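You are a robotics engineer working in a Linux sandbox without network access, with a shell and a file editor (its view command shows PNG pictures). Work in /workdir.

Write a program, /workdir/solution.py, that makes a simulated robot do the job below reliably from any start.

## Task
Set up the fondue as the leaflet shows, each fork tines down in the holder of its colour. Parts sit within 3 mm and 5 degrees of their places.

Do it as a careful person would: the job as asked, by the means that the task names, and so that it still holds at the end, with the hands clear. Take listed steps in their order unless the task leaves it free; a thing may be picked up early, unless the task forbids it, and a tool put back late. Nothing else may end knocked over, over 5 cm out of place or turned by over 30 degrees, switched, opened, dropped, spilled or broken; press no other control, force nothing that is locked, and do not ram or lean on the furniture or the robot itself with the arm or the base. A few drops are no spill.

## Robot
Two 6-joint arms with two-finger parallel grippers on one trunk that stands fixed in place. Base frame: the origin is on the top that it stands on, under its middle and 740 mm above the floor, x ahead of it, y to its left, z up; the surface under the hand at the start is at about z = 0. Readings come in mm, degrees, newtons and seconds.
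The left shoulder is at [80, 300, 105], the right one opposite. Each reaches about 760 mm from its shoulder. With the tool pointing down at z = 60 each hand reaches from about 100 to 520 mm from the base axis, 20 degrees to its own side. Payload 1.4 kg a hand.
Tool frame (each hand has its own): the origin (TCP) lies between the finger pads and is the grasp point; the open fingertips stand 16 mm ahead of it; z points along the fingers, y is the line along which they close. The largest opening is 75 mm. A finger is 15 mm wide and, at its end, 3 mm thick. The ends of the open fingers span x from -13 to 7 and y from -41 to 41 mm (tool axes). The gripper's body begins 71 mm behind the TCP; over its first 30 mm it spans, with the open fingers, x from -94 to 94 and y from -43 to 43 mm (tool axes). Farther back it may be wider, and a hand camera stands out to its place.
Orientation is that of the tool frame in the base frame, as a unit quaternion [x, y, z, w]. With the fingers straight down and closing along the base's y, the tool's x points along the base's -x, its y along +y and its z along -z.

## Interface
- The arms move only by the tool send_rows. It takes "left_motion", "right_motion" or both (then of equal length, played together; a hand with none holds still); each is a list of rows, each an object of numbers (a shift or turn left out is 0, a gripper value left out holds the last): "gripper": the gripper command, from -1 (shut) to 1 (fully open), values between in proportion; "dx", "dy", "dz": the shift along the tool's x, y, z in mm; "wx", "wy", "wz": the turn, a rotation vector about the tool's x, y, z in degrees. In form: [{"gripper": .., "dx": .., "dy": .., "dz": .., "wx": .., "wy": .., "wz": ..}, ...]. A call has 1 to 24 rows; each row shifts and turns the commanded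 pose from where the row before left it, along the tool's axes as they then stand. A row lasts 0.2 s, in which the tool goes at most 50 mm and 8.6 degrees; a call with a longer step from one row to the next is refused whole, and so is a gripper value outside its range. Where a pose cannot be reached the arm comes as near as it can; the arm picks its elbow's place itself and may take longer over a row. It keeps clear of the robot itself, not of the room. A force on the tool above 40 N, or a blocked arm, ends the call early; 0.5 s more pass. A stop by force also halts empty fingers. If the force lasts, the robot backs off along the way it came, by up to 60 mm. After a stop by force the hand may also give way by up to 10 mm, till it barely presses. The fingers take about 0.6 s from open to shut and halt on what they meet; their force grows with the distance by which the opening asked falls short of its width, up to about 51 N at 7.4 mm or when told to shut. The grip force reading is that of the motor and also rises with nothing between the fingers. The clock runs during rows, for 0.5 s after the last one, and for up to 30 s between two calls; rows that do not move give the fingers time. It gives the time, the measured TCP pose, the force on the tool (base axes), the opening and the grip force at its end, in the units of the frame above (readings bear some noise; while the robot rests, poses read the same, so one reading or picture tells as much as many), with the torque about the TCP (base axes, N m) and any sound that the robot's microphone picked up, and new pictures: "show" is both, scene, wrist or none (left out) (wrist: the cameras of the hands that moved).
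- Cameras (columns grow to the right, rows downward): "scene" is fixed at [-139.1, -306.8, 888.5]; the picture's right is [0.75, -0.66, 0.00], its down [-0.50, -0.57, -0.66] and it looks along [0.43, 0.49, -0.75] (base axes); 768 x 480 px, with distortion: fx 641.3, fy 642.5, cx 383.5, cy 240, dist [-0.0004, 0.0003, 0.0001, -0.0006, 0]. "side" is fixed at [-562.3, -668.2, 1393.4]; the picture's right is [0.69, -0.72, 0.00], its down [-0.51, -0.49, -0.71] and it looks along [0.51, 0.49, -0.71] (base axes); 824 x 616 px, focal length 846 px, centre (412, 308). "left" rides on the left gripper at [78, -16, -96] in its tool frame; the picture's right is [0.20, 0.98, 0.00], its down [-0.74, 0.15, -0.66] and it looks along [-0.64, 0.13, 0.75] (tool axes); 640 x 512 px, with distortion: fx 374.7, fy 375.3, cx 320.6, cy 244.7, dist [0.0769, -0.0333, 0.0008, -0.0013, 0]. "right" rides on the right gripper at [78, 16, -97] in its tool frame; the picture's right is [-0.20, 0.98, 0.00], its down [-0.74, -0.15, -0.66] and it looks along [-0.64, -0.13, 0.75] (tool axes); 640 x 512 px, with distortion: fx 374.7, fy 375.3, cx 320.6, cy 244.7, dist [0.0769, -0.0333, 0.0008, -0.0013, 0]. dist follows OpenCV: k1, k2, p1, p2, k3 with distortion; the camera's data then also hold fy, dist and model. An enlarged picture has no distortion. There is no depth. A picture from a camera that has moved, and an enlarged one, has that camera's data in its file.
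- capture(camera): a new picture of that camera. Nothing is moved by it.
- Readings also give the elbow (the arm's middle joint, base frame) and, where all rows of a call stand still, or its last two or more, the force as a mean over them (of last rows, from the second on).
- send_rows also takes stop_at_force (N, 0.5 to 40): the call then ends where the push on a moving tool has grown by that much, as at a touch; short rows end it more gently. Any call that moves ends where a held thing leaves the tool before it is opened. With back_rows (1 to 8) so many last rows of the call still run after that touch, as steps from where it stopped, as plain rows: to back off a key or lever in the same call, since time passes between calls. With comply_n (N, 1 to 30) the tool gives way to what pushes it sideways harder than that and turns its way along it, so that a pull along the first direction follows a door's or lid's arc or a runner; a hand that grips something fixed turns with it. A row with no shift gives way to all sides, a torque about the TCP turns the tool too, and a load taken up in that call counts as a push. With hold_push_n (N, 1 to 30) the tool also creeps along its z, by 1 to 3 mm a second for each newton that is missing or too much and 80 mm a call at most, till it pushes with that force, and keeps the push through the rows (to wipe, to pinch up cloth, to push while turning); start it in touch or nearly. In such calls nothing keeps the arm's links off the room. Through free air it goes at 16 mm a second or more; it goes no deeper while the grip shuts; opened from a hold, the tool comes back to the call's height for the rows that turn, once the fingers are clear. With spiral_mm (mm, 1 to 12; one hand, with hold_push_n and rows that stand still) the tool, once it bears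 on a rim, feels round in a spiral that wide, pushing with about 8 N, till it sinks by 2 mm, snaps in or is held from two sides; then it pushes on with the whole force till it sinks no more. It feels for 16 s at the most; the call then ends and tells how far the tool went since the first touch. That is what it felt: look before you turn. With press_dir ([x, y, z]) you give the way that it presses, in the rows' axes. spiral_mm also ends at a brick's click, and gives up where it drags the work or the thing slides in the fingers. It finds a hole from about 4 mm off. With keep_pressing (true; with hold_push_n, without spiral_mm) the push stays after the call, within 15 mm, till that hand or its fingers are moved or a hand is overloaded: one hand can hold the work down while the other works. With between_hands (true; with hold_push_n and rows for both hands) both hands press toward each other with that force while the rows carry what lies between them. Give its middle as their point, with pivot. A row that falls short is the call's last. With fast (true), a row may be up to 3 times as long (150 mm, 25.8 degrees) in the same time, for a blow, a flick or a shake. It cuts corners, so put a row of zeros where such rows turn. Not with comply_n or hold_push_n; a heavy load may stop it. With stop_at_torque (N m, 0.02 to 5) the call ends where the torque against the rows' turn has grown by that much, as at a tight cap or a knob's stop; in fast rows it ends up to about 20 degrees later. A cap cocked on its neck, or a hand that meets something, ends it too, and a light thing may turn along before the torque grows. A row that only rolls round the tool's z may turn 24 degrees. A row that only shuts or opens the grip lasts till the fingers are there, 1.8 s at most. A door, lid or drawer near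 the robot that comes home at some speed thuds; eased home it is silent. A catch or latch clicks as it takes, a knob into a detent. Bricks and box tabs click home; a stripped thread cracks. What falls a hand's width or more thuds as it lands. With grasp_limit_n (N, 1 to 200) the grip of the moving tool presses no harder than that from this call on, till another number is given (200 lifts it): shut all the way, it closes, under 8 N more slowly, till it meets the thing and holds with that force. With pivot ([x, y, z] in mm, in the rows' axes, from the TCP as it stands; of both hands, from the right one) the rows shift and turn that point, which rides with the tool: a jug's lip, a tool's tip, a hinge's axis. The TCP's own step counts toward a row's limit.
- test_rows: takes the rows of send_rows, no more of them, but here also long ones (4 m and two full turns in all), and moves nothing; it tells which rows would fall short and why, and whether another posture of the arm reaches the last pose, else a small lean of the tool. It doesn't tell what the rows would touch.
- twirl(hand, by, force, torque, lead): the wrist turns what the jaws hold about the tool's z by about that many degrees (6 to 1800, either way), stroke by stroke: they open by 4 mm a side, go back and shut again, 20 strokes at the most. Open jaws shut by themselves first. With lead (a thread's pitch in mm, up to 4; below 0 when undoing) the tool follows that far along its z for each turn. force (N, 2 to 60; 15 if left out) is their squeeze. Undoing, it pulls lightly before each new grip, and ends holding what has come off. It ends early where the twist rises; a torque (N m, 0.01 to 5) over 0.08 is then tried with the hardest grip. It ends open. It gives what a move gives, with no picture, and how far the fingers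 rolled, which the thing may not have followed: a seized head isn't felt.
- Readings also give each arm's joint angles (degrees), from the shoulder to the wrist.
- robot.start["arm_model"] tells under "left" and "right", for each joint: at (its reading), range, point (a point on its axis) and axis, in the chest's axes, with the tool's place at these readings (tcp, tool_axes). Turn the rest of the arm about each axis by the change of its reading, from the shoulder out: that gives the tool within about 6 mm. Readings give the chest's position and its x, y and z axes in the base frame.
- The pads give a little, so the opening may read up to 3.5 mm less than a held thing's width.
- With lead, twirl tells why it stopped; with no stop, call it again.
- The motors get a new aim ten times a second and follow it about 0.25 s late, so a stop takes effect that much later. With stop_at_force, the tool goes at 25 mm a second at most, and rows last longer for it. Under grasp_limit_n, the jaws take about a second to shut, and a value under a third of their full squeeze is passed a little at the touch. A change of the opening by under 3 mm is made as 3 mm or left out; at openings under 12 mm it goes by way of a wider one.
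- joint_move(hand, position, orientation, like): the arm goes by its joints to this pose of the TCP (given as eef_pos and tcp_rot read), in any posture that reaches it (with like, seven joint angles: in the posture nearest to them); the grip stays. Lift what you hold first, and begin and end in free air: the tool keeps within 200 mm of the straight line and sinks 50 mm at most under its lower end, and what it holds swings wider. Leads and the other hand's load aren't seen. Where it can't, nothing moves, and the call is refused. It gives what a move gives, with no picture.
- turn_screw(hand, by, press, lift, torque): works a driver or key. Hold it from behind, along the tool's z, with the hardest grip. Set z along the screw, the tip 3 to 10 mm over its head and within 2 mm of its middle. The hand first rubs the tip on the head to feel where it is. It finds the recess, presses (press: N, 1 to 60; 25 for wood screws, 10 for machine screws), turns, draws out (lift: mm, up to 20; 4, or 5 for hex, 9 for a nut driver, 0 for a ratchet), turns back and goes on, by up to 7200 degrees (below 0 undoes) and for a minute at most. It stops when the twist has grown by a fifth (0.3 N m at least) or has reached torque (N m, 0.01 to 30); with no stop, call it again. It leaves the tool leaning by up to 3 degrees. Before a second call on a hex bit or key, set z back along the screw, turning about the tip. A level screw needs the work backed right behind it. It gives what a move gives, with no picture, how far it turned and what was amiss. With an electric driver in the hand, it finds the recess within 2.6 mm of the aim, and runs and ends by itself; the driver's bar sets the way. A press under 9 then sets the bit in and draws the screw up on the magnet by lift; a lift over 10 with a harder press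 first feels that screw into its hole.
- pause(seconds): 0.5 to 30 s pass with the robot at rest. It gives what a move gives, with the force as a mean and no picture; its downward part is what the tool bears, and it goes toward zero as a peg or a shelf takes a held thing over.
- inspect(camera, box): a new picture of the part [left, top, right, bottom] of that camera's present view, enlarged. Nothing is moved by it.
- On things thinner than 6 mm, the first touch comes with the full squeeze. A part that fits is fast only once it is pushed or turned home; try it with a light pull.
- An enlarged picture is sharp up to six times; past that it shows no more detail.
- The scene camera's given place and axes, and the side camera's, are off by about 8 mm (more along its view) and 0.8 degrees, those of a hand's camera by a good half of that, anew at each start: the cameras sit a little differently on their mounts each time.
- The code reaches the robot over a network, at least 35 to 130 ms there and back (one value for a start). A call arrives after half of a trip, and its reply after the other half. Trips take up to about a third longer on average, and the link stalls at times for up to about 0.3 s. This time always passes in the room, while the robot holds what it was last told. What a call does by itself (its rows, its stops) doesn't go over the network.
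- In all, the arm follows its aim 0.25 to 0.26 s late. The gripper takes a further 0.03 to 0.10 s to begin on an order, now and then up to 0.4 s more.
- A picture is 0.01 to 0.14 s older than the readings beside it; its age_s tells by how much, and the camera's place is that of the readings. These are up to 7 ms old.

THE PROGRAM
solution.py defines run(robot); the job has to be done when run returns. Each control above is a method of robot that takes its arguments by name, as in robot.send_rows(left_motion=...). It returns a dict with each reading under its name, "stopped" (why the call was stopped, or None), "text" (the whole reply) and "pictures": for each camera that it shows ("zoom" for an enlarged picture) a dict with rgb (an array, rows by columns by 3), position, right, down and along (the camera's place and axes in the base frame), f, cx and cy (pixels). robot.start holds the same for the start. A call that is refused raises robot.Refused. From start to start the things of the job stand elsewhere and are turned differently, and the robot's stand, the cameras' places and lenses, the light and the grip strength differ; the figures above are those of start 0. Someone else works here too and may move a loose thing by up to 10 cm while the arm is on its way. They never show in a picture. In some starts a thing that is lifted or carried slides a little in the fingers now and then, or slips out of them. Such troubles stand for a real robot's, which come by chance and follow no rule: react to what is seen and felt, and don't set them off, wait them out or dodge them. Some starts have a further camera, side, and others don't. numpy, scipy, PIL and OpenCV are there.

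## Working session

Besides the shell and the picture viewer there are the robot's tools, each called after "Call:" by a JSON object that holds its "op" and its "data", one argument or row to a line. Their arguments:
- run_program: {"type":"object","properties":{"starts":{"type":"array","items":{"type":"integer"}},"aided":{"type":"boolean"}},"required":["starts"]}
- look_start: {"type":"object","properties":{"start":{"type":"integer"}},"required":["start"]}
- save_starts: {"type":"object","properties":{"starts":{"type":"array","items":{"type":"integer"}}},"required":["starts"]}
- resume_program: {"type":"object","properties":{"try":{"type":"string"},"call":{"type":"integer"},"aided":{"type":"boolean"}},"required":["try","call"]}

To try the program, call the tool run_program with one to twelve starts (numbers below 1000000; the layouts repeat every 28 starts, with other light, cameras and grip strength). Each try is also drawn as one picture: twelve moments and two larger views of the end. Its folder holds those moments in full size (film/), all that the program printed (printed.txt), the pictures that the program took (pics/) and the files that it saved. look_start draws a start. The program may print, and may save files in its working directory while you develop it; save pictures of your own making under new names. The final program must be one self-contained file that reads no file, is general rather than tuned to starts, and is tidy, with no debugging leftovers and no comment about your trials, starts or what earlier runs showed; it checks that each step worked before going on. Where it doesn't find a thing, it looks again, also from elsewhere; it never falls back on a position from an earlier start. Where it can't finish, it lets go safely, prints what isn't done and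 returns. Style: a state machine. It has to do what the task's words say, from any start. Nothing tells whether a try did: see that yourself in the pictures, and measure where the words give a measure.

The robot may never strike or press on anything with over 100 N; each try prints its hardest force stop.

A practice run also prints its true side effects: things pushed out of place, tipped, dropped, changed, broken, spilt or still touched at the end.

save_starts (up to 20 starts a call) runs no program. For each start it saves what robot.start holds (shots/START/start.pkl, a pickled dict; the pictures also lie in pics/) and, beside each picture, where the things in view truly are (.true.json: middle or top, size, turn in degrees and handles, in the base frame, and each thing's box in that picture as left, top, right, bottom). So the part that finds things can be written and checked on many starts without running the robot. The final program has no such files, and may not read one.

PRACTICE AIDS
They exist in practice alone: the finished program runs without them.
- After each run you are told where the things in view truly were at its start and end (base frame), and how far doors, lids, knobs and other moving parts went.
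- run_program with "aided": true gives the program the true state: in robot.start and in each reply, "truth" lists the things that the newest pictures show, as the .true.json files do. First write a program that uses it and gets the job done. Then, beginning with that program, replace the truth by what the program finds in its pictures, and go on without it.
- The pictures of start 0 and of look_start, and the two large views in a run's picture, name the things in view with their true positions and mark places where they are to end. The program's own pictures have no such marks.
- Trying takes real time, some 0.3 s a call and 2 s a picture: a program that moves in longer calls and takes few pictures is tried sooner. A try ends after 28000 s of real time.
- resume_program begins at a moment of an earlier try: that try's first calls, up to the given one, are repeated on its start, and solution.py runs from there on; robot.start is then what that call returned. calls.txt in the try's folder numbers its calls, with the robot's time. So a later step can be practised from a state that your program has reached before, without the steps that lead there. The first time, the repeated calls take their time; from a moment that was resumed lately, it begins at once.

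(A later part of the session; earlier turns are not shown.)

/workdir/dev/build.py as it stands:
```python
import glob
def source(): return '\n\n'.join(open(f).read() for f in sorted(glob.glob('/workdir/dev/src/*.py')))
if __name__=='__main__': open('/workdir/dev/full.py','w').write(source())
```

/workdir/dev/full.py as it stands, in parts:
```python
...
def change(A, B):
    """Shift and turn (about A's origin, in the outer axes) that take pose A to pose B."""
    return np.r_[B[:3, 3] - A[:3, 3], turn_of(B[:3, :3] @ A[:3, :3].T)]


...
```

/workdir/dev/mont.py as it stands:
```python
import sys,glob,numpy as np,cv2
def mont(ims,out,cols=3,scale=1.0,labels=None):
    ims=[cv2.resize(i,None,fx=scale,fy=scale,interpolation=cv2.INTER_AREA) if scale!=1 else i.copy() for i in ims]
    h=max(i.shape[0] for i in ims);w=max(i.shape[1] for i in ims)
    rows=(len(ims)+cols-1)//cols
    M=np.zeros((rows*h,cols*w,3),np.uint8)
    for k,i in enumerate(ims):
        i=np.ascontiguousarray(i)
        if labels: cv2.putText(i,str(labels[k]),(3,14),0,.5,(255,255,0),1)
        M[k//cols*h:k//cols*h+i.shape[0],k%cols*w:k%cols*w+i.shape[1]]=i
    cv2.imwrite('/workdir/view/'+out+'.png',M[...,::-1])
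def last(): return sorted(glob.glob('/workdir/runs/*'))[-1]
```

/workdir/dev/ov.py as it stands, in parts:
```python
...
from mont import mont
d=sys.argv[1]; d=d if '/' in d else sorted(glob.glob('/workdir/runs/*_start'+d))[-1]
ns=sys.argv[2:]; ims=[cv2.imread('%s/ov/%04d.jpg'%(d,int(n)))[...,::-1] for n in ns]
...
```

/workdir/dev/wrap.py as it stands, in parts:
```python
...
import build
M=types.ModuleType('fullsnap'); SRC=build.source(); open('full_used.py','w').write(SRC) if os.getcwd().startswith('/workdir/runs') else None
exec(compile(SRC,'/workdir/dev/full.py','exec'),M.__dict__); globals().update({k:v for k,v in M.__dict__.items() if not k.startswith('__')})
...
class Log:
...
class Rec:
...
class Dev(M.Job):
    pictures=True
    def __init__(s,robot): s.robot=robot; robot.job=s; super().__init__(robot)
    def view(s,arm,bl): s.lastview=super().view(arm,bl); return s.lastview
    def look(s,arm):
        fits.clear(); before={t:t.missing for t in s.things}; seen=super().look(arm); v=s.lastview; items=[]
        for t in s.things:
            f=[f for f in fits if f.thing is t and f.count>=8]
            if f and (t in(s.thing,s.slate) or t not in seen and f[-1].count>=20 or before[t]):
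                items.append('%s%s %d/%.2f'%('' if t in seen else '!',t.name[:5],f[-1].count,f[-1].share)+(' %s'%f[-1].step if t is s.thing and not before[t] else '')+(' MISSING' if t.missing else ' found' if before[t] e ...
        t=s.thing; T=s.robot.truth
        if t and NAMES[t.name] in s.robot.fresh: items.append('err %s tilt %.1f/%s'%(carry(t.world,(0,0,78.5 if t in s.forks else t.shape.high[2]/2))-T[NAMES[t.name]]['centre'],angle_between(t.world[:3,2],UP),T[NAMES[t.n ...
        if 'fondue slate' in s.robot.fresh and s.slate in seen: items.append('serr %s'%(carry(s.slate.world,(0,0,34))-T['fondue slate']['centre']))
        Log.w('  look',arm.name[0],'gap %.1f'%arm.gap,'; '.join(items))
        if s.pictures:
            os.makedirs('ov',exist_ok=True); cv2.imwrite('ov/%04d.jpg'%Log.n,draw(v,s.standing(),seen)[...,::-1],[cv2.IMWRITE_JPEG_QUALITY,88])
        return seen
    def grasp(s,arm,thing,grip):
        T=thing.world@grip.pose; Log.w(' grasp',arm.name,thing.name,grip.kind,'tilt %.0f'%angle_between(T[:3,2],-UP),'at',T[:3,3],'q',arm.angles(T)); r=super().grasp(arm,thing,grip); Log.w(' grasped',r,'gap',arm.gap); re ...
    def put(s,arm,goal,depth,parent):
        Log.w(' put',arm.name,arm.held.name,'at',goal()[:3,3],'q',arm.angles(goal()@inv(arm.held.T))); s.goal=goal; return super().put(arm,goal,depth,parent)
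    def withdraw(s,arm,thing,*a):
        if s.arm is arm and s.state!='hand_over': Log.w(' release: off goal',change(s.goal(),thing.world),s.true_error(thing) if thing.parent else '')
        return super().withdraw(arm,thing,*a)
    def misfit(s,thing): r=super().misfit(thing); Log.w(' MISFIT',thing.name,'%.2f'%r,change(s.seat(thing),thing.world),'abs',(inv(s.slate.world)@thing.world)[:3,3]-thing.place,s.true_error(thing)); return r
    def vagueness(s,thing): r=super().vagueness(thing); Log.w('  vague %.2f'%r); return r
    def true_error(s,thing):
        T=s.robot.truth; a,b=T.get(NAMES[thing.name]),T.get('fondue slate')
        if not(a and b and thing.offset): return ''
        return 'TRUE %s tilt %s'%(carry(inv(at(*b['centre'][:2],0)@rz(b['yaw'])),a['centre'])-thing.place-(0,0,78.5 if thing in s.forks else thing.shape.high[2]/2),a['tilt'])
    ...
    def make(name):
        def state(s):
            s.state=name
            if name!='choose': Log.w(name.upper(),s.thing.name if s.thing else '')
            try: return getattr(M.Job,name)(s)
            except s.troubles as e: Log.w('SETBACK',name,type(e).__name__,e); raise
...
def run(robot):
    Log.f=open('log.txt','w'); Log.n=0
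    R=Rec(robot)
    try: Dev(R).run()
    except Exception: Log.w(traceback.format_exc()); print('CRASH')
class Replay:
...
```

```bash
cd /workdir && for s in 44 53 63; do echo == $s; awk '/PLACE pot/{f=1;n++} /PICK|SETBACK/{if(f&&n>=1)exit} f' runs/012_start$s/log.txt | cut -c1-230; done
```

```text
== 44
 170   266 PLACE pot
 170   266  put left pot at [432.4 255.7  78.4] q [-12.  -12.3 125.6  19.4   8.5  13.1]
 174   286   look l gap 4.4 slate 80/0.94; pot 296/0.90 [-0.9 -0.8 -0.5 -0.8  0.3  0.3]; err [-17.5   4.1   2.8] tilt 1.9/3; serr [-14.2   3.9   0.5]
 174   286   vague 0.48
 177   296   look r gap 10.0 slate 290/0.90; pot 129/0.91 [ 2.7 -3.7 -2.  -0.1  2.2 -1.9]; err [-13.4   3.6   1. ] tilt 3.3/3; serr [-13.3   5.6   0.4]
 181   300    settle l 4 err [-0.4  1.5 -1.5  0.1  0.1  0.2] trim [ 0.7  3.1 -2.2  0.7 -0.4 -0.3] F [ 5.1 -1.6 -5.6]
 182   301   look l gap 4.4 slate 143/0.89; pot 183/0.93 [-2.   2.4 -0.4 -0.  -0.2 -1. ]; err [-15.4   5.5   0.3] tilt 0.3/1; serr [-13.3   5.8   0.5]
 183   302   look r gap 10.0 slate 299/0.88; pot 112/0.85 [ 0.6 -0.2 -0.2  0.1  0.1 -0.2]; err [-14.9   5.6   0. ] tilt 0.3/1; serr [-13.1   6.    0.5]
 185   304    settle l 2 err [ 0.5  0.   0.5 -0.8  0.   0.5] trim [ 1.9  1.6 -2.8  0.6 -0.3  0.1] F [-5.1  2.6 -9.2]
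 186   305   look l gap 4.4 slate 155/0.94; pot 186/0.91 [-0.3 -0.1 -0.  -0.2 -0.  -0.3]; err [-16.1   6.1   0.5] tilt 0.5/0; serr [-13.2   6.1   0.5]
 187   307   look r gap 10.0 slate 296/0.90; pot 115/0.78 [ 0.5 -0.2 -0.2  0.   0.1 -0.1]; err [-15.5   5.9   0.6] tilt 0.6/0; serr [-13.1   6.    0.5]
 191   310    settle l 4 err [-0.4 -0.6 -1.2 -0.1  0.1 -0.2] trim [ 0.5  3.5 -3.1  0.1 -0.3  0.5] F [ 6.9 -1.8 -3.2]
 192   311   look l gap 4.4 slate 139/0.89; pot 187/0.90 [-0.2 -0.1 -0.1 -0.2 -0.1 -0. ]; err [-15.3   6.1   0.9] tilt 0.2/0; serr [-13.1   6.    0.5]
 193   313   look r gap 10.0 slate 301/0.91; pot 117/0.81 [ 0.5 -0.1 -0.   0.1  0.1 -0.1]; err [-14.9   4.9   0.8] tilt 0.2/0; serr [-13.1   6.    0.5]
 196   316    settle l 3 err [0.2 2.7 0.1 0.  0.2 0.2] trim [ 1.6  1.6 -3.7  0.2 -0.1  0.1] F [-3.3  1.9 -5.5]
 199   319    settle l 3 err [-0.8 -1.8 -0.1 -0.   0.1 -0.4] trim [ 0.7 -0.6 -5.5  0.1 -0.1 -0.4] F [-1.   0.4  1.3]
 200   320   look l gap 4.4 slate 186/0.90; pot 185/0.88 [ 0.2  0.2  0.1  0.1 -0.1 -0.2]; !green 25/0.12; err [-14.8   5.8   0.6] tilt 0.2/0; serr [-13.    6.1   0.5]
 201   321   look r gap 10.0 slate 292/0.90; pot 118/0.76 [ 0.5 -0.2 -0.2  0.1  0.1 -0.1]; err [-14.4   5.6   0.5] tilt 0.2/0; serr [-13.    6.    0.5]
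 202   324  release: off goal [ 1.1  0.9  0.1  0.1 -0.1  0.1] TRUE [-1.  2.  0.] tilt 1
 205   328   look l gap 17.3 slate 70/0.96; pot 260/0.92 [-0.8 -0.2  0.4 -0.   0.5  1.7]; err [-15.2   5.7   0.4] tilt 0.5/0; serr [-13.    6.    0.5]
 205   328   vague 0.60
 207   336   look l gap 17.3 slate 84/0.95; pot 175/0.93 [ 1.7 -0.2  1.6  0.  -0.4 -0. ]; err [-14.3   5.3   0.6] tilt 0.4/0; serr [-13.    5.9   0.5]
 207   336   vague 0.36
 207   336  MISFIT pot 0.43 [   0.8    0.9    0.2   -0.5    0.4 -178.4] abs [-0.5  1.2  0. ] TRUE [-1.  2.  0.] tilt 0
== 53
 171   280 PLACE pot
 171   280  put right pot at [354.7 189.4  78.2] q [54.1 32.5 73.7 26.4  3.4 11.6]
 174   299    moved leaflet [448.0, -496.0, 133.0] -> [694.0, 232.0, 133.0] tilt 0 yaw -109.0
 176   301   look r gap 4.8 slate 146/0.93; pot 255/0.83 [ 0.4  0.2 -0.2  0.3 -0.3 -0.2]; err [-7.7  4.   1.9] tilt 1.1/1; serr [-7.1  6.   0.2]
 176   301   vague 0.78
 179   306   look l gap 9.9 slate 195/0.85; pot 204/0.83 [-1.9  3.2 -3.3 -0.8  0.5 -0.1]; err [-8.3  6.9  1.1] tilt 0.6/1; serr [-6.5  6.6  0.2]
 183   311    settle r 4 err [-1.1  0.3  0.1 -0.2  0.1  0. ] trim [-1.3  3.8  6.2  0.8 -0.6  0.7] F [ 4.6  6.3 -5.9]
 184   312   look r gap 4.8 slate 181/0.86; pot 256/0.84 [ 0.1 -0.   0.1  0.2 -0.1 -0.2]; err [-6.7  5.9  2. ] tilt 0.4/1; serr [-6.6  6.4  0.2]
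 185   313   look l gap 9.9 slate 180/0.85; pot 196/0.80 [-1.3  0.5 -0.9 -0.3  0.2  0.1]; !blue  28/0.61; err [-7.   6.7  0.2] tilt 0.2/1; serr [-6.5  6.6  0.2]
 189   317    settle r 4 err [ 0.4 -2.2 -2.2 -0.4  0.3 -0.1] trim [-1.  -0.9  0.4 -0.   0.2  0.5] F [ -7.5  -8.6 -10.6]
 190   318   look r gap 4.8 slate 168/0.86; pot 259/0.81 [ 0.2 -0.1  0.1  0.1 -0.1  0.2]; err [-6.5  6.   1.2] tilt 0.8/1; serr [-6.5  6.3  0.2]
 191   319   look l gap 9.9 slate 185/0.84; !burne 25/0.60; pot 197/0.82 [-0.9  0.4  0.  -0.2  0.2  0. ]; err [-7.   6.5  0.5] tilt 0.6/1; serr [-6.5  6.5  0.2]
 192   321    settle r 1 err [ 0.5 -0.4 -0.4 -0.1  0.1 -0.3] trim [-1.  -0.9  0.4 -0.   0.2  0.5] F [ 4.3  5.9 -3.8]
 193   322   look r gap 4.8 slate 183/0.86; pot 256/0.84 [ 0.  -0.2 -0.   0.1 -0.1 -0.1]; err [-6.6  6.4  1.8] tilt 0.3/1; serr [-6.5  6.4  0.2]
 194   323   look l gap 9.9 slate 181/0.84; pot 197/0.79 [-1.   0.4 -0.5 -0.2  0.2  0.1]; !blue  27/0.59; err [-7.1  6.8  1. ] tilt 0.2/1; serr [-6.4  6.5  0.2]
 198   327    settle r 4 err [ 0.6 -0.3 -1.3 -0.1  0.1 -0.3] trim [-1.  -0.3 -0.4 -0.   0.4  0.1] F [ 3.1  5.3 -3.2]
 199   328   look r gap 4.8 slate 178/0.85; pot 256/0.83 [ 0.1 -0.1  0.1  0.1 -0.1 -0. ]; err [-6.6  5.9  1.4] tilt 0.2/1; serr [-6.4  6.4  0.2]
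 200   329   look l gap 9.9 slate 181/0.82; pot 197/0.80 [-0.6  0.4 -0.5 -0.2  0.   0.1]; !blue  27/0.59; err [-7.1  6.3  0.7] tilt 0.2/1; serr [-6.4  6.5  0.2]
 203   332    settle r 3 err [ 0.3  1.1 -1.  -0.1 -0.1 -0.3] trim [ 1.4  1.6 -0.3  0.   0.1 -0.4] F [-1.1 -0.7 -4.5]
 206   335    settle r 3 err [-1.2 -3.1 -0.5 -0.3  0.3  0.1] trim [ 1.  -0.2 -3.4  0.1  0.2 -0.4] F [4.1 4.1 1.4]
 207   336   look r gap 4.8 slate 186/0.84; !stand 39/0.51; pot 255/0.84 [-0.2  0.   0.4  0.4  0.1 -0.1]; err [-6.5  6.1  1.7] tilt 0.8/1; serr [-6.4  6.5  0.2]
 208   338   look l gap 9.9 slate 173/0.81; !burne 20/0.55; pot 192/0.80 [-0.6  0.2 -0.4 -0.1  0.   0. ]; err [-7.   6.2  1.5] tilt 0.7/1; serr [-6.4  6.5  0.2]
 209   340  release: off goal [ 0.9  3.2  1.2  0.7 -0.3 -0.3] TRUE [1. 3. 0.] tilt 0
 212   346   look r gap 16.8 slate 98/0.90; pot 236/0.88 [ 0.  -0.5 -2.6 -1.1  0.4 -1.4]; err [-5.6  7.5 -0. ] tilt 0.3/0; serr [-6.4  6.4  0.2]
 212   346   vague 0.68
 214   352   look r gap 16.8 slate 153/0.79; pot 195/0.91 [ 3.9 -2.2 -0.6 -0.  -0.5 -0.4]; err [-6.   6.3 -0. ] tilt 0.2/0; serr [-6.4  6.1  0.2]
 214   352   vague 0.37
 214   352  MISFIT pot 0.83 [  1.1   2.2  -0.3   0.    0.5 178.4] abs [ 0.5  2.4 -0.2] TRUE [0. 2. 0.] tilt 0
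== 63
 188   292 PLACE pot
 188   292  put right pot at [383.5 171.7  78.2] q [ 47.4  38.6  61.9  32.5 -14.   -5. ]
 189   300    moved leaflet [394.0, -496.0, 133.0] -> [644.0, 232.0, 133.0] tilt 0 yaw -109.0
 192   312   look r gap 4.6 pot 257/0.90 [ 0.6 -1.8 -4.8 -2.5 -0.9  0.8]; err [  5.9 -17.5  -1.1] tilt 2.8/4
 192   312   vague 1.46
 195   319   look l gap 9.1 slate 283/0.87; pot 163/0.85 [-0.2  2.8 -0.6 -0.   0.1  0.1]; err [  5.7 -15.1  -0.3] tilt 2.8/4; serr [  4.2 -13.3   0.5]
 198   322    settle r 3 err [ 0.2 -0.3 -0.6  0.1  0.1 -0.2] trim [-0.1  3.3  5.7  1.2  0.3  0.2] F [ 6.2  7.3 -4.2]
 199   323   look r gap 4.6 pot 256/0.88 [ 0.2 -0.1 -0.2 -0.1 -0.2 -0.3]; err [  5.8 -15.3  -0.4] tilt 0.3/1
 200   324   look l gap 9.1 slate 274/0.90; pot 158/0.84 [-0.3  0.5 -0.7 -0.1 -0.   0. ]; err [  5.6 -14.8  -0.6] tilt 0.3/1; serr [  4.3 -13.3   0.5]
 201   325    settle r 1 err [-0.1 -0.4 -0.5  0.1  0.2  0.1] trim [-0.1  3.3  5.7  1.2  0.3  0.2] F [ 1.2  1.6 -8.5]
 202   326   look r gap 4.6 pot 257/0.90 [-0.6 -0.8 -0.  -0.  -0.1 -0.6]; err [  5.1 -16.1  -0.2] tilt 0.4/1
 203   327   look l gap 9.1 slate 275/0.89; pot 159/0.84 [-0.2  0.9 -0.3 -0.   0.  -0.1]; err [  4.9 -15.   -0.5] tilt 0.3/1; serr [  4.3 -13.4   0.5]
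 206   330    settle r 3 err [ 0.3 -0.4 -0.7 -0.6 -0.3  0.1] trim [ 0.6  3.4 -2.   0.8  0.2  0.5] F [ 1.3  2.  -1.6]
 209   333    settle r 3 err [ 0.4 -2.8 -1.6 -0.7  0.2 -0.5] trim [ 0.7  0.3 -2.8 -0.1  0.1  0.2] F [-9.1 -9.4 -9.4]
 210   334   look r gap 4.6 pot 255/0.90 [ 0.3  0.2 -0.1 -0.1 -0.2 -0.3]; err [  5.2 -14.8  -0.2] tilt 0.9/1
 211   335   look l gap 9.1 slate 276/0.91; pot 152/0.86 [-0.1  0.   0.4  0.   0.   0. ]; err [  4.9 -14.6  -0.7] tilt 1.0/1; serr [  4.3 -13.3   0.5]
 212   338  release: off goal [ 0.8  3.7  3.1  0.8 -0.6  0.1] TRUE [-0.2 -3.7  0. ] tilt 0
 215   342   look r gap 16.6 pot 202/0.94 [-2.1  0.3 -3.8 -0.6  0.9  0. ]; err [  3.8 -14.    0.4] tilt 0.4/0
 215   342   vague 1.08
 217   349   look r gap 16.6 slate 234/0.94; pot 163/0.95 [-0.9 -1.3  1.3 -0.1 -0.3  1. ]; err [  2.8 -15.1   1.1] tilt 0.1/0; serr [  4.2 -13.4   0.5]
 217   349   vague 0.50
 219   353   look r gap 16.6 slate 210/0.90; pot 174/0.91 [ 1.2 -0.7 -0.   0.   0.1 -0.1]; err [  3.7 -15.2   0.6] tilt 0.1/0; serr [  4.3 -13.4   0.5]
 219   353   vague 0.35
 219   353  MISFIT pot 0.99 [-0.8  2.6  0.7  0.2  0.1  1.2] abs [ 0.6 -2.9  0.1] TRUE [-0.2 -3.7  0. ] tilt 0
```

```bash
cd /workdir/dev && python - <<'E'
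p='wrap.py'; s=open(p).read()
s=s.replace("SRC=build.source();","sys.modules['fullsnap']=M; SRC=open(os.environ['SRC']).read() if os.environ.get('SRC') else build.source();")
s=s.replace("            s.state=name\n","            s.state=name; s.snap(name)\n")
s=s.replace("    pictures=True\n","""    pictures=True
    def snap(s,name):
        if name in('choose','wake','recover'): return
        os.makedirs('snap',exist_ok=True)
        class P(pickle.Pickler):
            def persistent_id(p,o): return 'robot' if o is s.robot else 'refused' if o is s.robot.Refused else 'none' if isinstance(o,M.View) else None
        with open('snap/%04d_%s.pkl'%(Log.n,name),'wb') as f: P(f).dump(s.__dict__ if False else s)
""").replace("s.goal=goal; return super()","Log.goal=goal; return super()").replace("change(s.goal(),","change(Log.goal(),")
s+='''
def load(path,robot=None):
    class U(pickle.Unpickler):
        def persistent_load(u,k): return robot if k=='robot' else Replay.Refused if k=='refused' else None
    return U(open(path,'rb')).load()
'''
open(p,'w').write(s)
E
cat > rp.py <<'E'
"""replays a run with the code it used, leaving snapshots in RUN/snap"""
import sys,os
d=os.path.abspath(sys.argv[1]); os.environ['SRC']=d+'/full_used.py'
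import wrap as W
os.chdir(d); W.Log.f=open('log2.txt','w'); W.Dev.pictures=False
try: W.Dev(W.Rec(W.Replay(d),False)).run()
except W.Replay.End: pass
E
export OMP_NUM_THREADS=1 OPENBLAS_NUM_THREADS=1; time python rp.py ../runs/012_start67 | tail -1; diff ../runs/012_start67/log.txt ../runs/012_start67/log2.txt | head -5; ls -la ../runs/012_start67/snap | head -8
```

```text
Setback in give_up: no free spot for the splash guard
total 12448
drwxr-xr-x 2 agent agent   4096 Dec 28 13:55 .
drwxr-xr-x 6 agent agent   4096 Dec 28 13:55 ..
-rw-r--r-- 1 agent agent 646553 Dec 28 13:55 0016_survey.pkl
-rw-r--r-- 1 agent agent 669394 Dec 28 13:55 0028_pick.pkl
-rw-r--r-- 1 agent agent 669725 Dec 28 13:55 0046_place.pkl
-rw-r--r-- 1 agent agent 669720 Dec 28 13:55 0061_pick.pkl
-rw-r--r-- 1 agent agent 669888 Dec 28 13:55 0081_place.pkl
real	0m43.069s
user	0m42.469s
sys	0m0.292s
```

```bash
cd /workdir/dev && export OMP_NUM_THREADS=1 OPENBLAS_NUM_THREADS=1; (for s in 54 44 53 57 60 59 46 51 61 63 66; do echo $s; done | nohup xargs -P2 -I{} sh -c 'python rp.py ../runs/012_start{} > /dev/null 2>&1' > /dev/null 2>&1 &); cd ..; cat > dev/lg.py <<'E'
import sys,glob,re
# lg.py START from to  (newest run of that start)
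d=sorted(glob.glob('/workdir/runs/*_start'+sys.argv[1]))[-1]; a,b=int(sys.argv[2]),int(sys.argv[3]); w=int(sys.argv[4]) if len(sys.argv)>4 else 200
for l in open(d+'/log.txt'):
    try: n=int(l[:4])
    except ValueError: print(l,end=''); continue
    if a<=n<=b and 'moved leaflet' not in l: print(re.sub(r'\[ ','[',re.sub(r' +',' ',l.strip()))[:w])
E
for s in 46 51 53 57 59 60 61 66; do echo == $s; grep "SETBACK\|STOPPED\|SOUND" runs/012_start$s/log.txt | grep -v "sit right\|free spot\|no hand" | cut -c1-150; done
```

```text
== 46
 539   836 SETBACK place Setback the blue fork does not go down
 669  1050 SETBACK place Setback the yellow fork is not in the hand as it should be
 919  1475 SETBACK place Setback the white fork is not in the hand as it should be
== 51
 679  1014 SETBACK place Setback the yellow fork does not go down
 696  1045 SETBACK place Setback the yellow fork is not in the hand as it should be
 737  1116 SETBACK place Setback the yellow fork is not to be seen in its place
== 53
 464   700 SETBACK place Setback the blue fork does not go down
== 57
 403   650 SETBACK pick Setback the blue fork is not in the hand as it should be
 477   796 SETBACK pick Setback the yellow fork is not in the hand as it should be
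 522   864 SETBACK place Setback the yellow fork does not go down
== 59
 691  1150 SETBACK place Setback the yellow fork does not go down
 734  1225 SETBACK place Setback the yellow fork is not to be seen in its place
== 60
 595   922 SETBACK pick Setback the yellow fork is not where it was
 603   936 SETBACK pick Setback the yellow fork is not where it was
 663  1032 SETBACK place Setback the yellow fork is not in the hand as it should be
== 61
 376   612 STOPPED right stopped in row 6 (right hand): the arm was blocked (forearm on something outside); the commanded pose is now the measured one
 376   612 SETBACK place Stopped stopped in row 6 (right hand): the arm was blocked (forearm on something outside); the commanded pose is now the meas
== 66
 410   744 SETBACK place Setback the blue fork does not go down
```

```bash
cd /workdir; python dev/lg.py 46 490 545 190; echo; python dev/lg.py 53 436 466 190
```

```text
490 759 settle l 4 err [-0.5 0.1 -1.3 0.3 0.1 -0.1] trim [1.8 0.2 -1.7 0.2 0.2 0.1] F [-2.1 4.2 0.1]
491 760 look l gap 33.6 blue 61/0.92 [0.3 -0.4 0.3 -0.1 -0.1 -0.1]; err [10.2 3.9 1.5] tilt 74.5/74
493 763 settle l 2 err [-0.4 -0.3 0.9 0.2 -0.1 -0.2] trim [2.9 0.6 -0.4 0.3 0. -0.1] F [-3.9 1.7 0.1]
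494 764 look l gap 33.6 blue 86/0.86 [0.2 0.2 -0.1 0. 0.2 0.1]; err [10.2 3.9 0.6] tilt 74.4/74
495 765 settle l 1 err [-0.2 -0.4 -0.3 0.3 0. -0.2] trim [2.9 0.6 -0.4 0.3 0. -0.1] F [-4.7 2.8 -0.1]
496 767 grasped True gap 11.0
499 771 look l gap 11.0 blue 81/0.84 [4. 1.9 1.7 -0.2 -0.9 1.3]; err [12.3 4.5 1.1] tilt 75.2/75
500 772 look r gap 28.4 blue 70/0.93 [-2.4 -2.3 -1.2 -0.4 0.6 -1.2]; err [11.1 3.5 0.5] tilt 74.9/75
501 776 PLACE blue fork
501 776 put left blue fork at [415.2 322.6 14.8] q [2.6 3.5 96.1 55.3 -1.9 -4.3]
505 792 look l gap 11.0 blue 82/0.87 [0.7 0.4 -0.3 0.3 -0.1 -0.6]; err [7.3 4.1 -1.3] tilt 1.2/1
505 792 vague 2.86
509 803 look r gap 10.4 slate 363/0.85; blue 45/0.89 [-2.3 -0.6 1. -0.1 0.3 -0.2]; err [6. 3.5 -0.2] tilt 0.9/1; serr [7.1 2.5 0.2]
513 808 settle l 4 err [-0.6 1.1 -0.3 0.3 0. -0. ] trim [0.7 0.1 0.4 0.5 -0.2 0.2] F [4.1 0.2 2.9]
514 808 look l gap 11.0 blue 84/0.87 [0.4 0.1 0.4 0. -0.1 -0.2]; err [6.8 3.9 0. ] tilt 0.3/0
515 810 look r gap 10.4 slate 358/0.85; blue 45/0.84 [-0.6 -0.1 0.2 0. -0.1 -0.1]; err [6.2 3.7 1.2] tilt 0.4/0; serr [7.1 2.5 0.2]
519 813 settle l 4 err [-1.1 -0.2 -0.3 0.2 0.2 -0.2] trim [-0.3 2.2 0.1 0.9 0.1 0. ] F [-6.8 -1.9 -3.7]
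520 814 look l gap 11.0 blue 85/0.87 [0.5 0.1 -0.1 0.1 -0.1 -0.1]; err [6.2 4.1 0.7] tilt 0.5/0
521 815 look r gap 10.4 slate 361/0.83; blue 45/0.89 [0.7 0.2 0.2 0.1 -0.5 -0.1]; err [6. 3.5 0.7] tilt 0.8/0; serr [7.1 2.5 0.2]
524 818 settle l 3 err [-0.1 0.6 0.1 0. 0.1 -0.1] trim [-2.7 0.6 0.1 0.9 0.7 -0.2] F [-1.9 1.3 -3.2]
525 819 look l gap 11.0 blue 86/0.90 [-0.1 0. -0.3 0. 0.2 0.1]; err [6.8 4. 0.2] tilt 0.1/0
526 820 look r gap 10.4 slate 361/0.83; blue 45/0.89 [-0.2 -0.1 0.1 -0. 0.1 0. ]; err [6.7 3.9 0.3] tilt 0.1/0; serr [7. 2.5 0.2]
529 824 settle l 3 err [-5.9 -0.2 -3.2 -0.1 1.1 0.2] trim [0.3 1.8 -7.4 0.8 1. -0.1] F [-3.1 -0.4 15.8]
532 828 settle l 3 err [-62. -4.7 -16.9 -1.3 10. 0.4] trim [-10. -5.8 -10. -0.9 3. 0.3] F [2.7 2.6 12.5]
535 832 settle l 3 err [-88.9 -5.5 -30.2 -1.6 14.3 0.5] trim [-10. -10. -10. -3. 3. 0.9] F [4.7 3.2 16.2]
536 833 look l gap 10.4 !blue 90/0.26 [-4. 2.7 -0.7 -0.1 1.1 -0.2]; err [42.6 5.1 -15. ] tilt 14.6/28
537 834 look r gap 10.4 slate 361/0.86; !blue 45/0.00 [-0. -0. -0. -0. 0. -0.]; err [42.7 5.1 -15. ] tilt 14.6/28; serr [7. 2.5 0.2]
538 835 look l gap 10.4 blue 94/0.77 [-40.7 8.3 -2.6 4.9 14. -2.3]; err [21.4 7.9 -15.7] tilt 5.7/28
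539 836 look r gap 10.4 slate 364/0.86; !blue 46/0.07 [-0.4 -0.1 -0. -0.1 0.2 0.1]; err [21.7 7.9 -14.9] tilt 5.7/28; serr [7. 2.4 0.2]
539 836 SETBACK place Setback the blue fork does not go down
539 836 RECOVER blue fork
542 842 PLACE blue fork
544 850 put left blue fork at [415.2 322.5 14.8] q [5.8 -6.2 111.2 36.7 4.3 -4.5]

439 672 settle r 4 err [0.6 -0.6 -1.5 0. 0.3 -0.2] trim [-1.2 -1.5 3.2 0.2 -0.2 0.1] F [5.5 4.4 0.8]
440 673 look r gap 10.0 blue 65/0.86 [1.2 1.8 -0.1 0.6 -0.5 0. ]; err [-3.1 11.2 1.7] tilt 1.0/1
441 675 look l gap 9.4 slate 272/0.87; !blue 17/0.88 [-4.5 -6.4 -0.6 -2.2 1.6 -0.3]; err [-3.2 11.2 1.6] tilt 1.0/1; serr [-6.6 5.4 0.4]
445 678 settle r 4 err [-0.2 0.9 -0.8 -0.1 0.1 0.1] trim [-0.1 -0.5 0.2 -0.2 0.3 0.1] F [-4.6 -2.8 -2.1]
446 679 look r gap 10.0 blue 64/0.84 [0.6 0.8 0.5 0.2 -0.2 0.1]; err [-2.8 10.8 1.3] tilt 0.4/2
447 681 look l gap 9.4 slate 272/0.85; !blue 15/0.93 [-5.6 -7.8 -0.6 -2.8 2. -0.4]; err [-2.1 10.6 1.7] tilt 0.5/2; serr [-6.5 5.3 0.3]
451 684 settle r 4 err [1. -1.4 0.7 0. -0.1 -0.2] trim [0. -0.6 0.4 -0.3 0.2 0. ] F [-4.4 -5.2 -0.6]
452 685 look r gap 10.0 blue 69/0.86 [1.1 1.6 -0.2 0.7 -0.4 0.3]; err [-1.9 12.5 1.3] tilt 0.6/3
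453 686 look l gap 9.4 slate 272/0.84; !blue 17/0.88 [-6.5 -9.2 -0.7 -3.2 2.3 -0.6]; err [-1.8 11.6 1.5] tilt 0.7/3; serr [-6.5 5.3 0.3]
456 690 settle r 3 err [-2.9 -4.5 -4.7 -1.3 1. -0.4] trim [-1.9 -6. -10. -1.7 1.2 -0.4] F [3.2 2.7 5.8]
459 694 settle r 3 err [-7.3 -12.6 -26. -3.5 3.2 -0.3] trim [-10. -10. -10. -3. 3. -1.2] F [5.5 4.4 5.9]
462 697 settle r 3 err [-13. -21.3 -48.2 -6. 5.5 -0.2] trim [-10. -10. -10. -3. 3. -1.6] F [-0.6 -0.9 12.5]
463 698 look r gap 10.1 !pot 29/0.52; !splas 63/0.40; !lid 30/0.07; blue 67/0.84 [1. -5.1 -1.7 -1.8 -0.2 -0.3]; err [-0.1 12.1 -7.2] tilt 5.9/7
464 700 look l gap 9.4 slate 272/0.87; !blue 31/0.10 [2. 2.7 0.8 1.1 -0.8 0.1]; err [-0.1 12.2 -7.1] tilt 5.9/7; serr [-6.5 5.3 0.3]
464 700 SETBACK place Setback the blue fork does not go down
464 700 RECOVER blue fork
```

```bash
cd /workdir/dev; cat ov.py; python ov.py 53 452 453 464 >/dev/null; cp view/a.png view/b.png 2>/dev/null || ls ../view | head; python ov.py 46 525 526 537
```

```text
import sys,cv2,glob
from mont import mont
d=sys.argv[1]; d=d if '/' in d else sorted(glob.glob('/workdir/runs/*_start'+d))[-1]
ns=sys.argv[2:]; ims=[cv2.imread('%s/ov/%04d.jpg'%(d,int(n)))[...,::-1] for n in ns]
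mont(ims,'a',2 if len(ns)<=4 else 3,1 if len(ns)<=4 else .8,ns)
a.png
b.png
sc0.png
sc12.png
sc18.png
sc6.png
z0.png
z4.png
```

```bash
cd /workdir/dev; cat mont.py | head -20; python ov.py 53 452 453 463 464; cp ../view/a.png ../view/b.png; python ov.py 46 525 526 536 537
```

```text
import sys,glob,numpy as np,cv2
def mont(ims,out,cols=3,scale=1.0,labels=None):
    ims=[cv2.resize(i,None,fx=scale,fy=scale,interpolation=cv2.INTER_AREA) if scale!=1 else i.copy() for i in ims]
    h=max(i.shape[0] for i in ims);w=max(i.shape[1] for i in ims)
    rows=(len(ims)+cols-1)//cols
    M=np.zeros((rows*h,cols*w,3),np.uint8)
    for k,i in enumerate(ims):
        i=np.ascontiguousarray(i)
        if labels: cv2.putText(i,str(labels[k]),(3,14),0,.5,(255,255,0),1)
        M[k//cols*h:k//cols*h+i.shape[0],k%cols*w:k%cols*w+i.shape[1]]=i
    cv2.imwrite('/workdir/view/'+out+'.png',M[...,::-1])
def last(): return sorted(glob.glob('/workdir/runs/*'))[-1]
```

View /workdir/view/b.png

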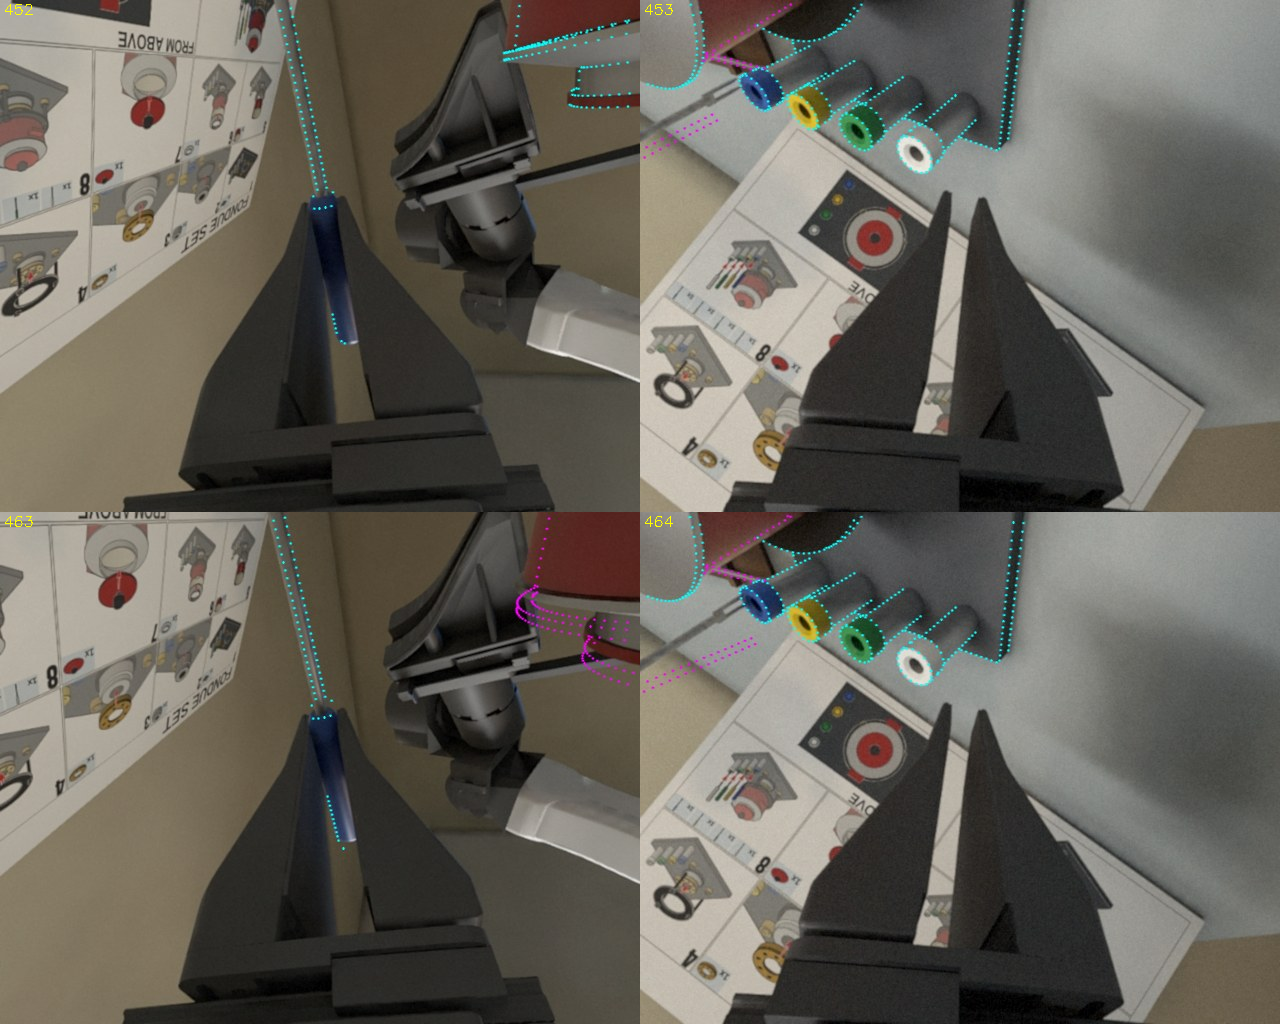

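View /workdir/view/a.png

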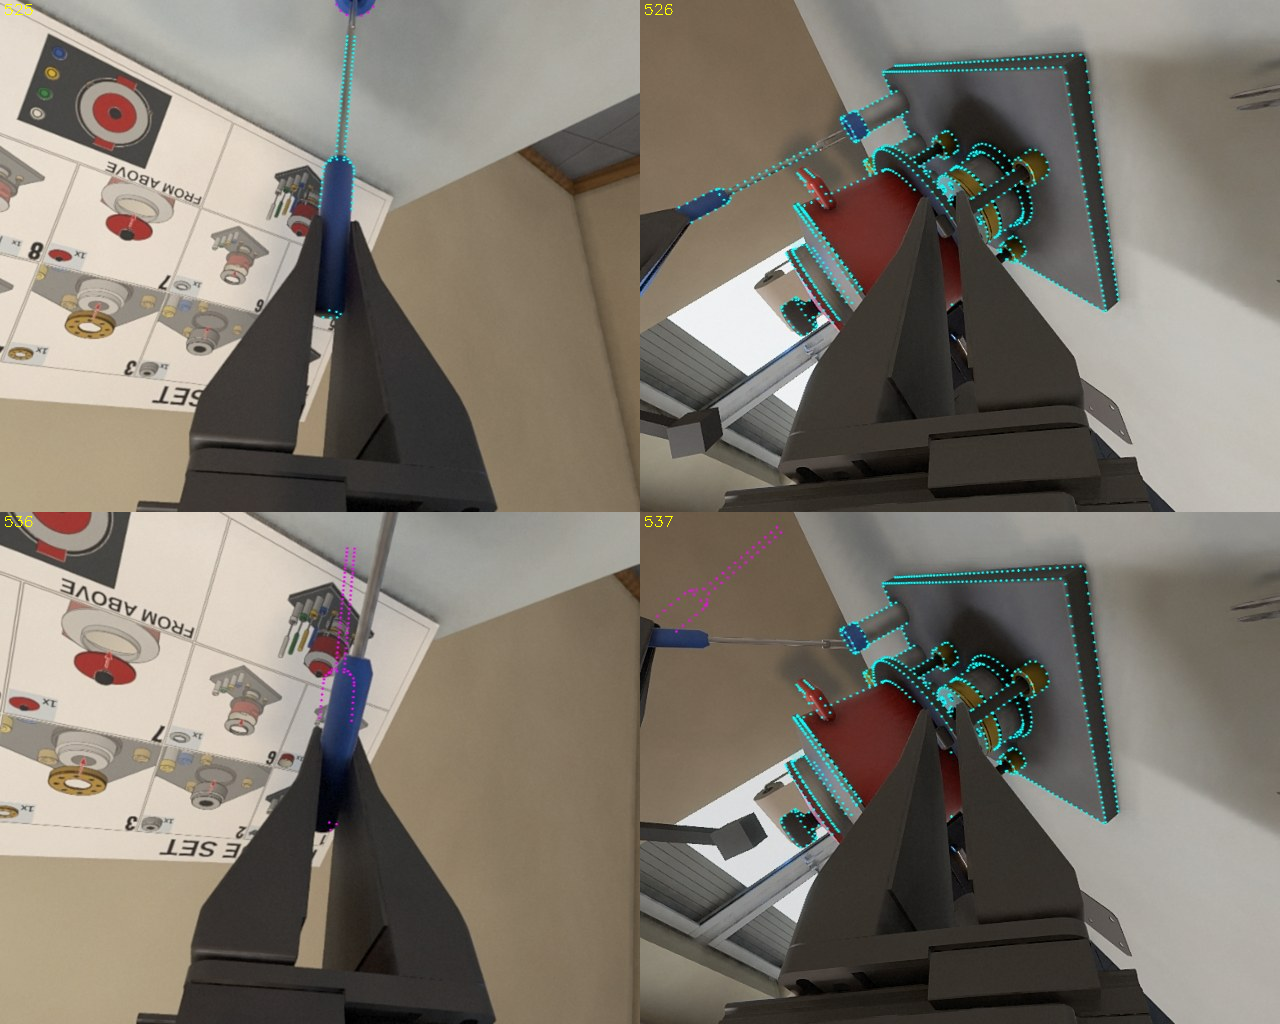

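```bash
cd /workdir/dev; cat > raw.py <<'E'
import sys,pickle,glob,cv2,numpy as np
from mont import mont
def replies(start):
    d=start if '/' in start else sorted(glob.glob('/workdir/runs/*_start'+start))[-1]; f=open(d+'/rec.pkl','rb'); out=[]
    while True:
        try: out.append(pickle.load(f))
        except EOFError: return out
def pic(r): p=next(iter(r['pictures'].values())); return {**p,'rgb':cv2.imdecode(p['rgb'],1)}
def crop(r,x,y,h,k):
    im=np.pad(pic(r)['rgb'],((h,h),(h,h),(0,0)))[y:y+2*h,x:x+2*h]; return (255*(cv2.resize(im,None,fx=k,fy=k,interpolation=cv2.INTER_CUBIC)/255.)**.7).astype('uint8')
E
python - <<'E'
from raw import *
a=replies('53'); b=replies('46')
mont([crop(a[453],120,90,50,6),crop(a[453],250,145,50,6),crop(b[526],205,130,50,6),crop(b[537],200,125,50,6)],'a',2)
E
```

```text
(no output)
```

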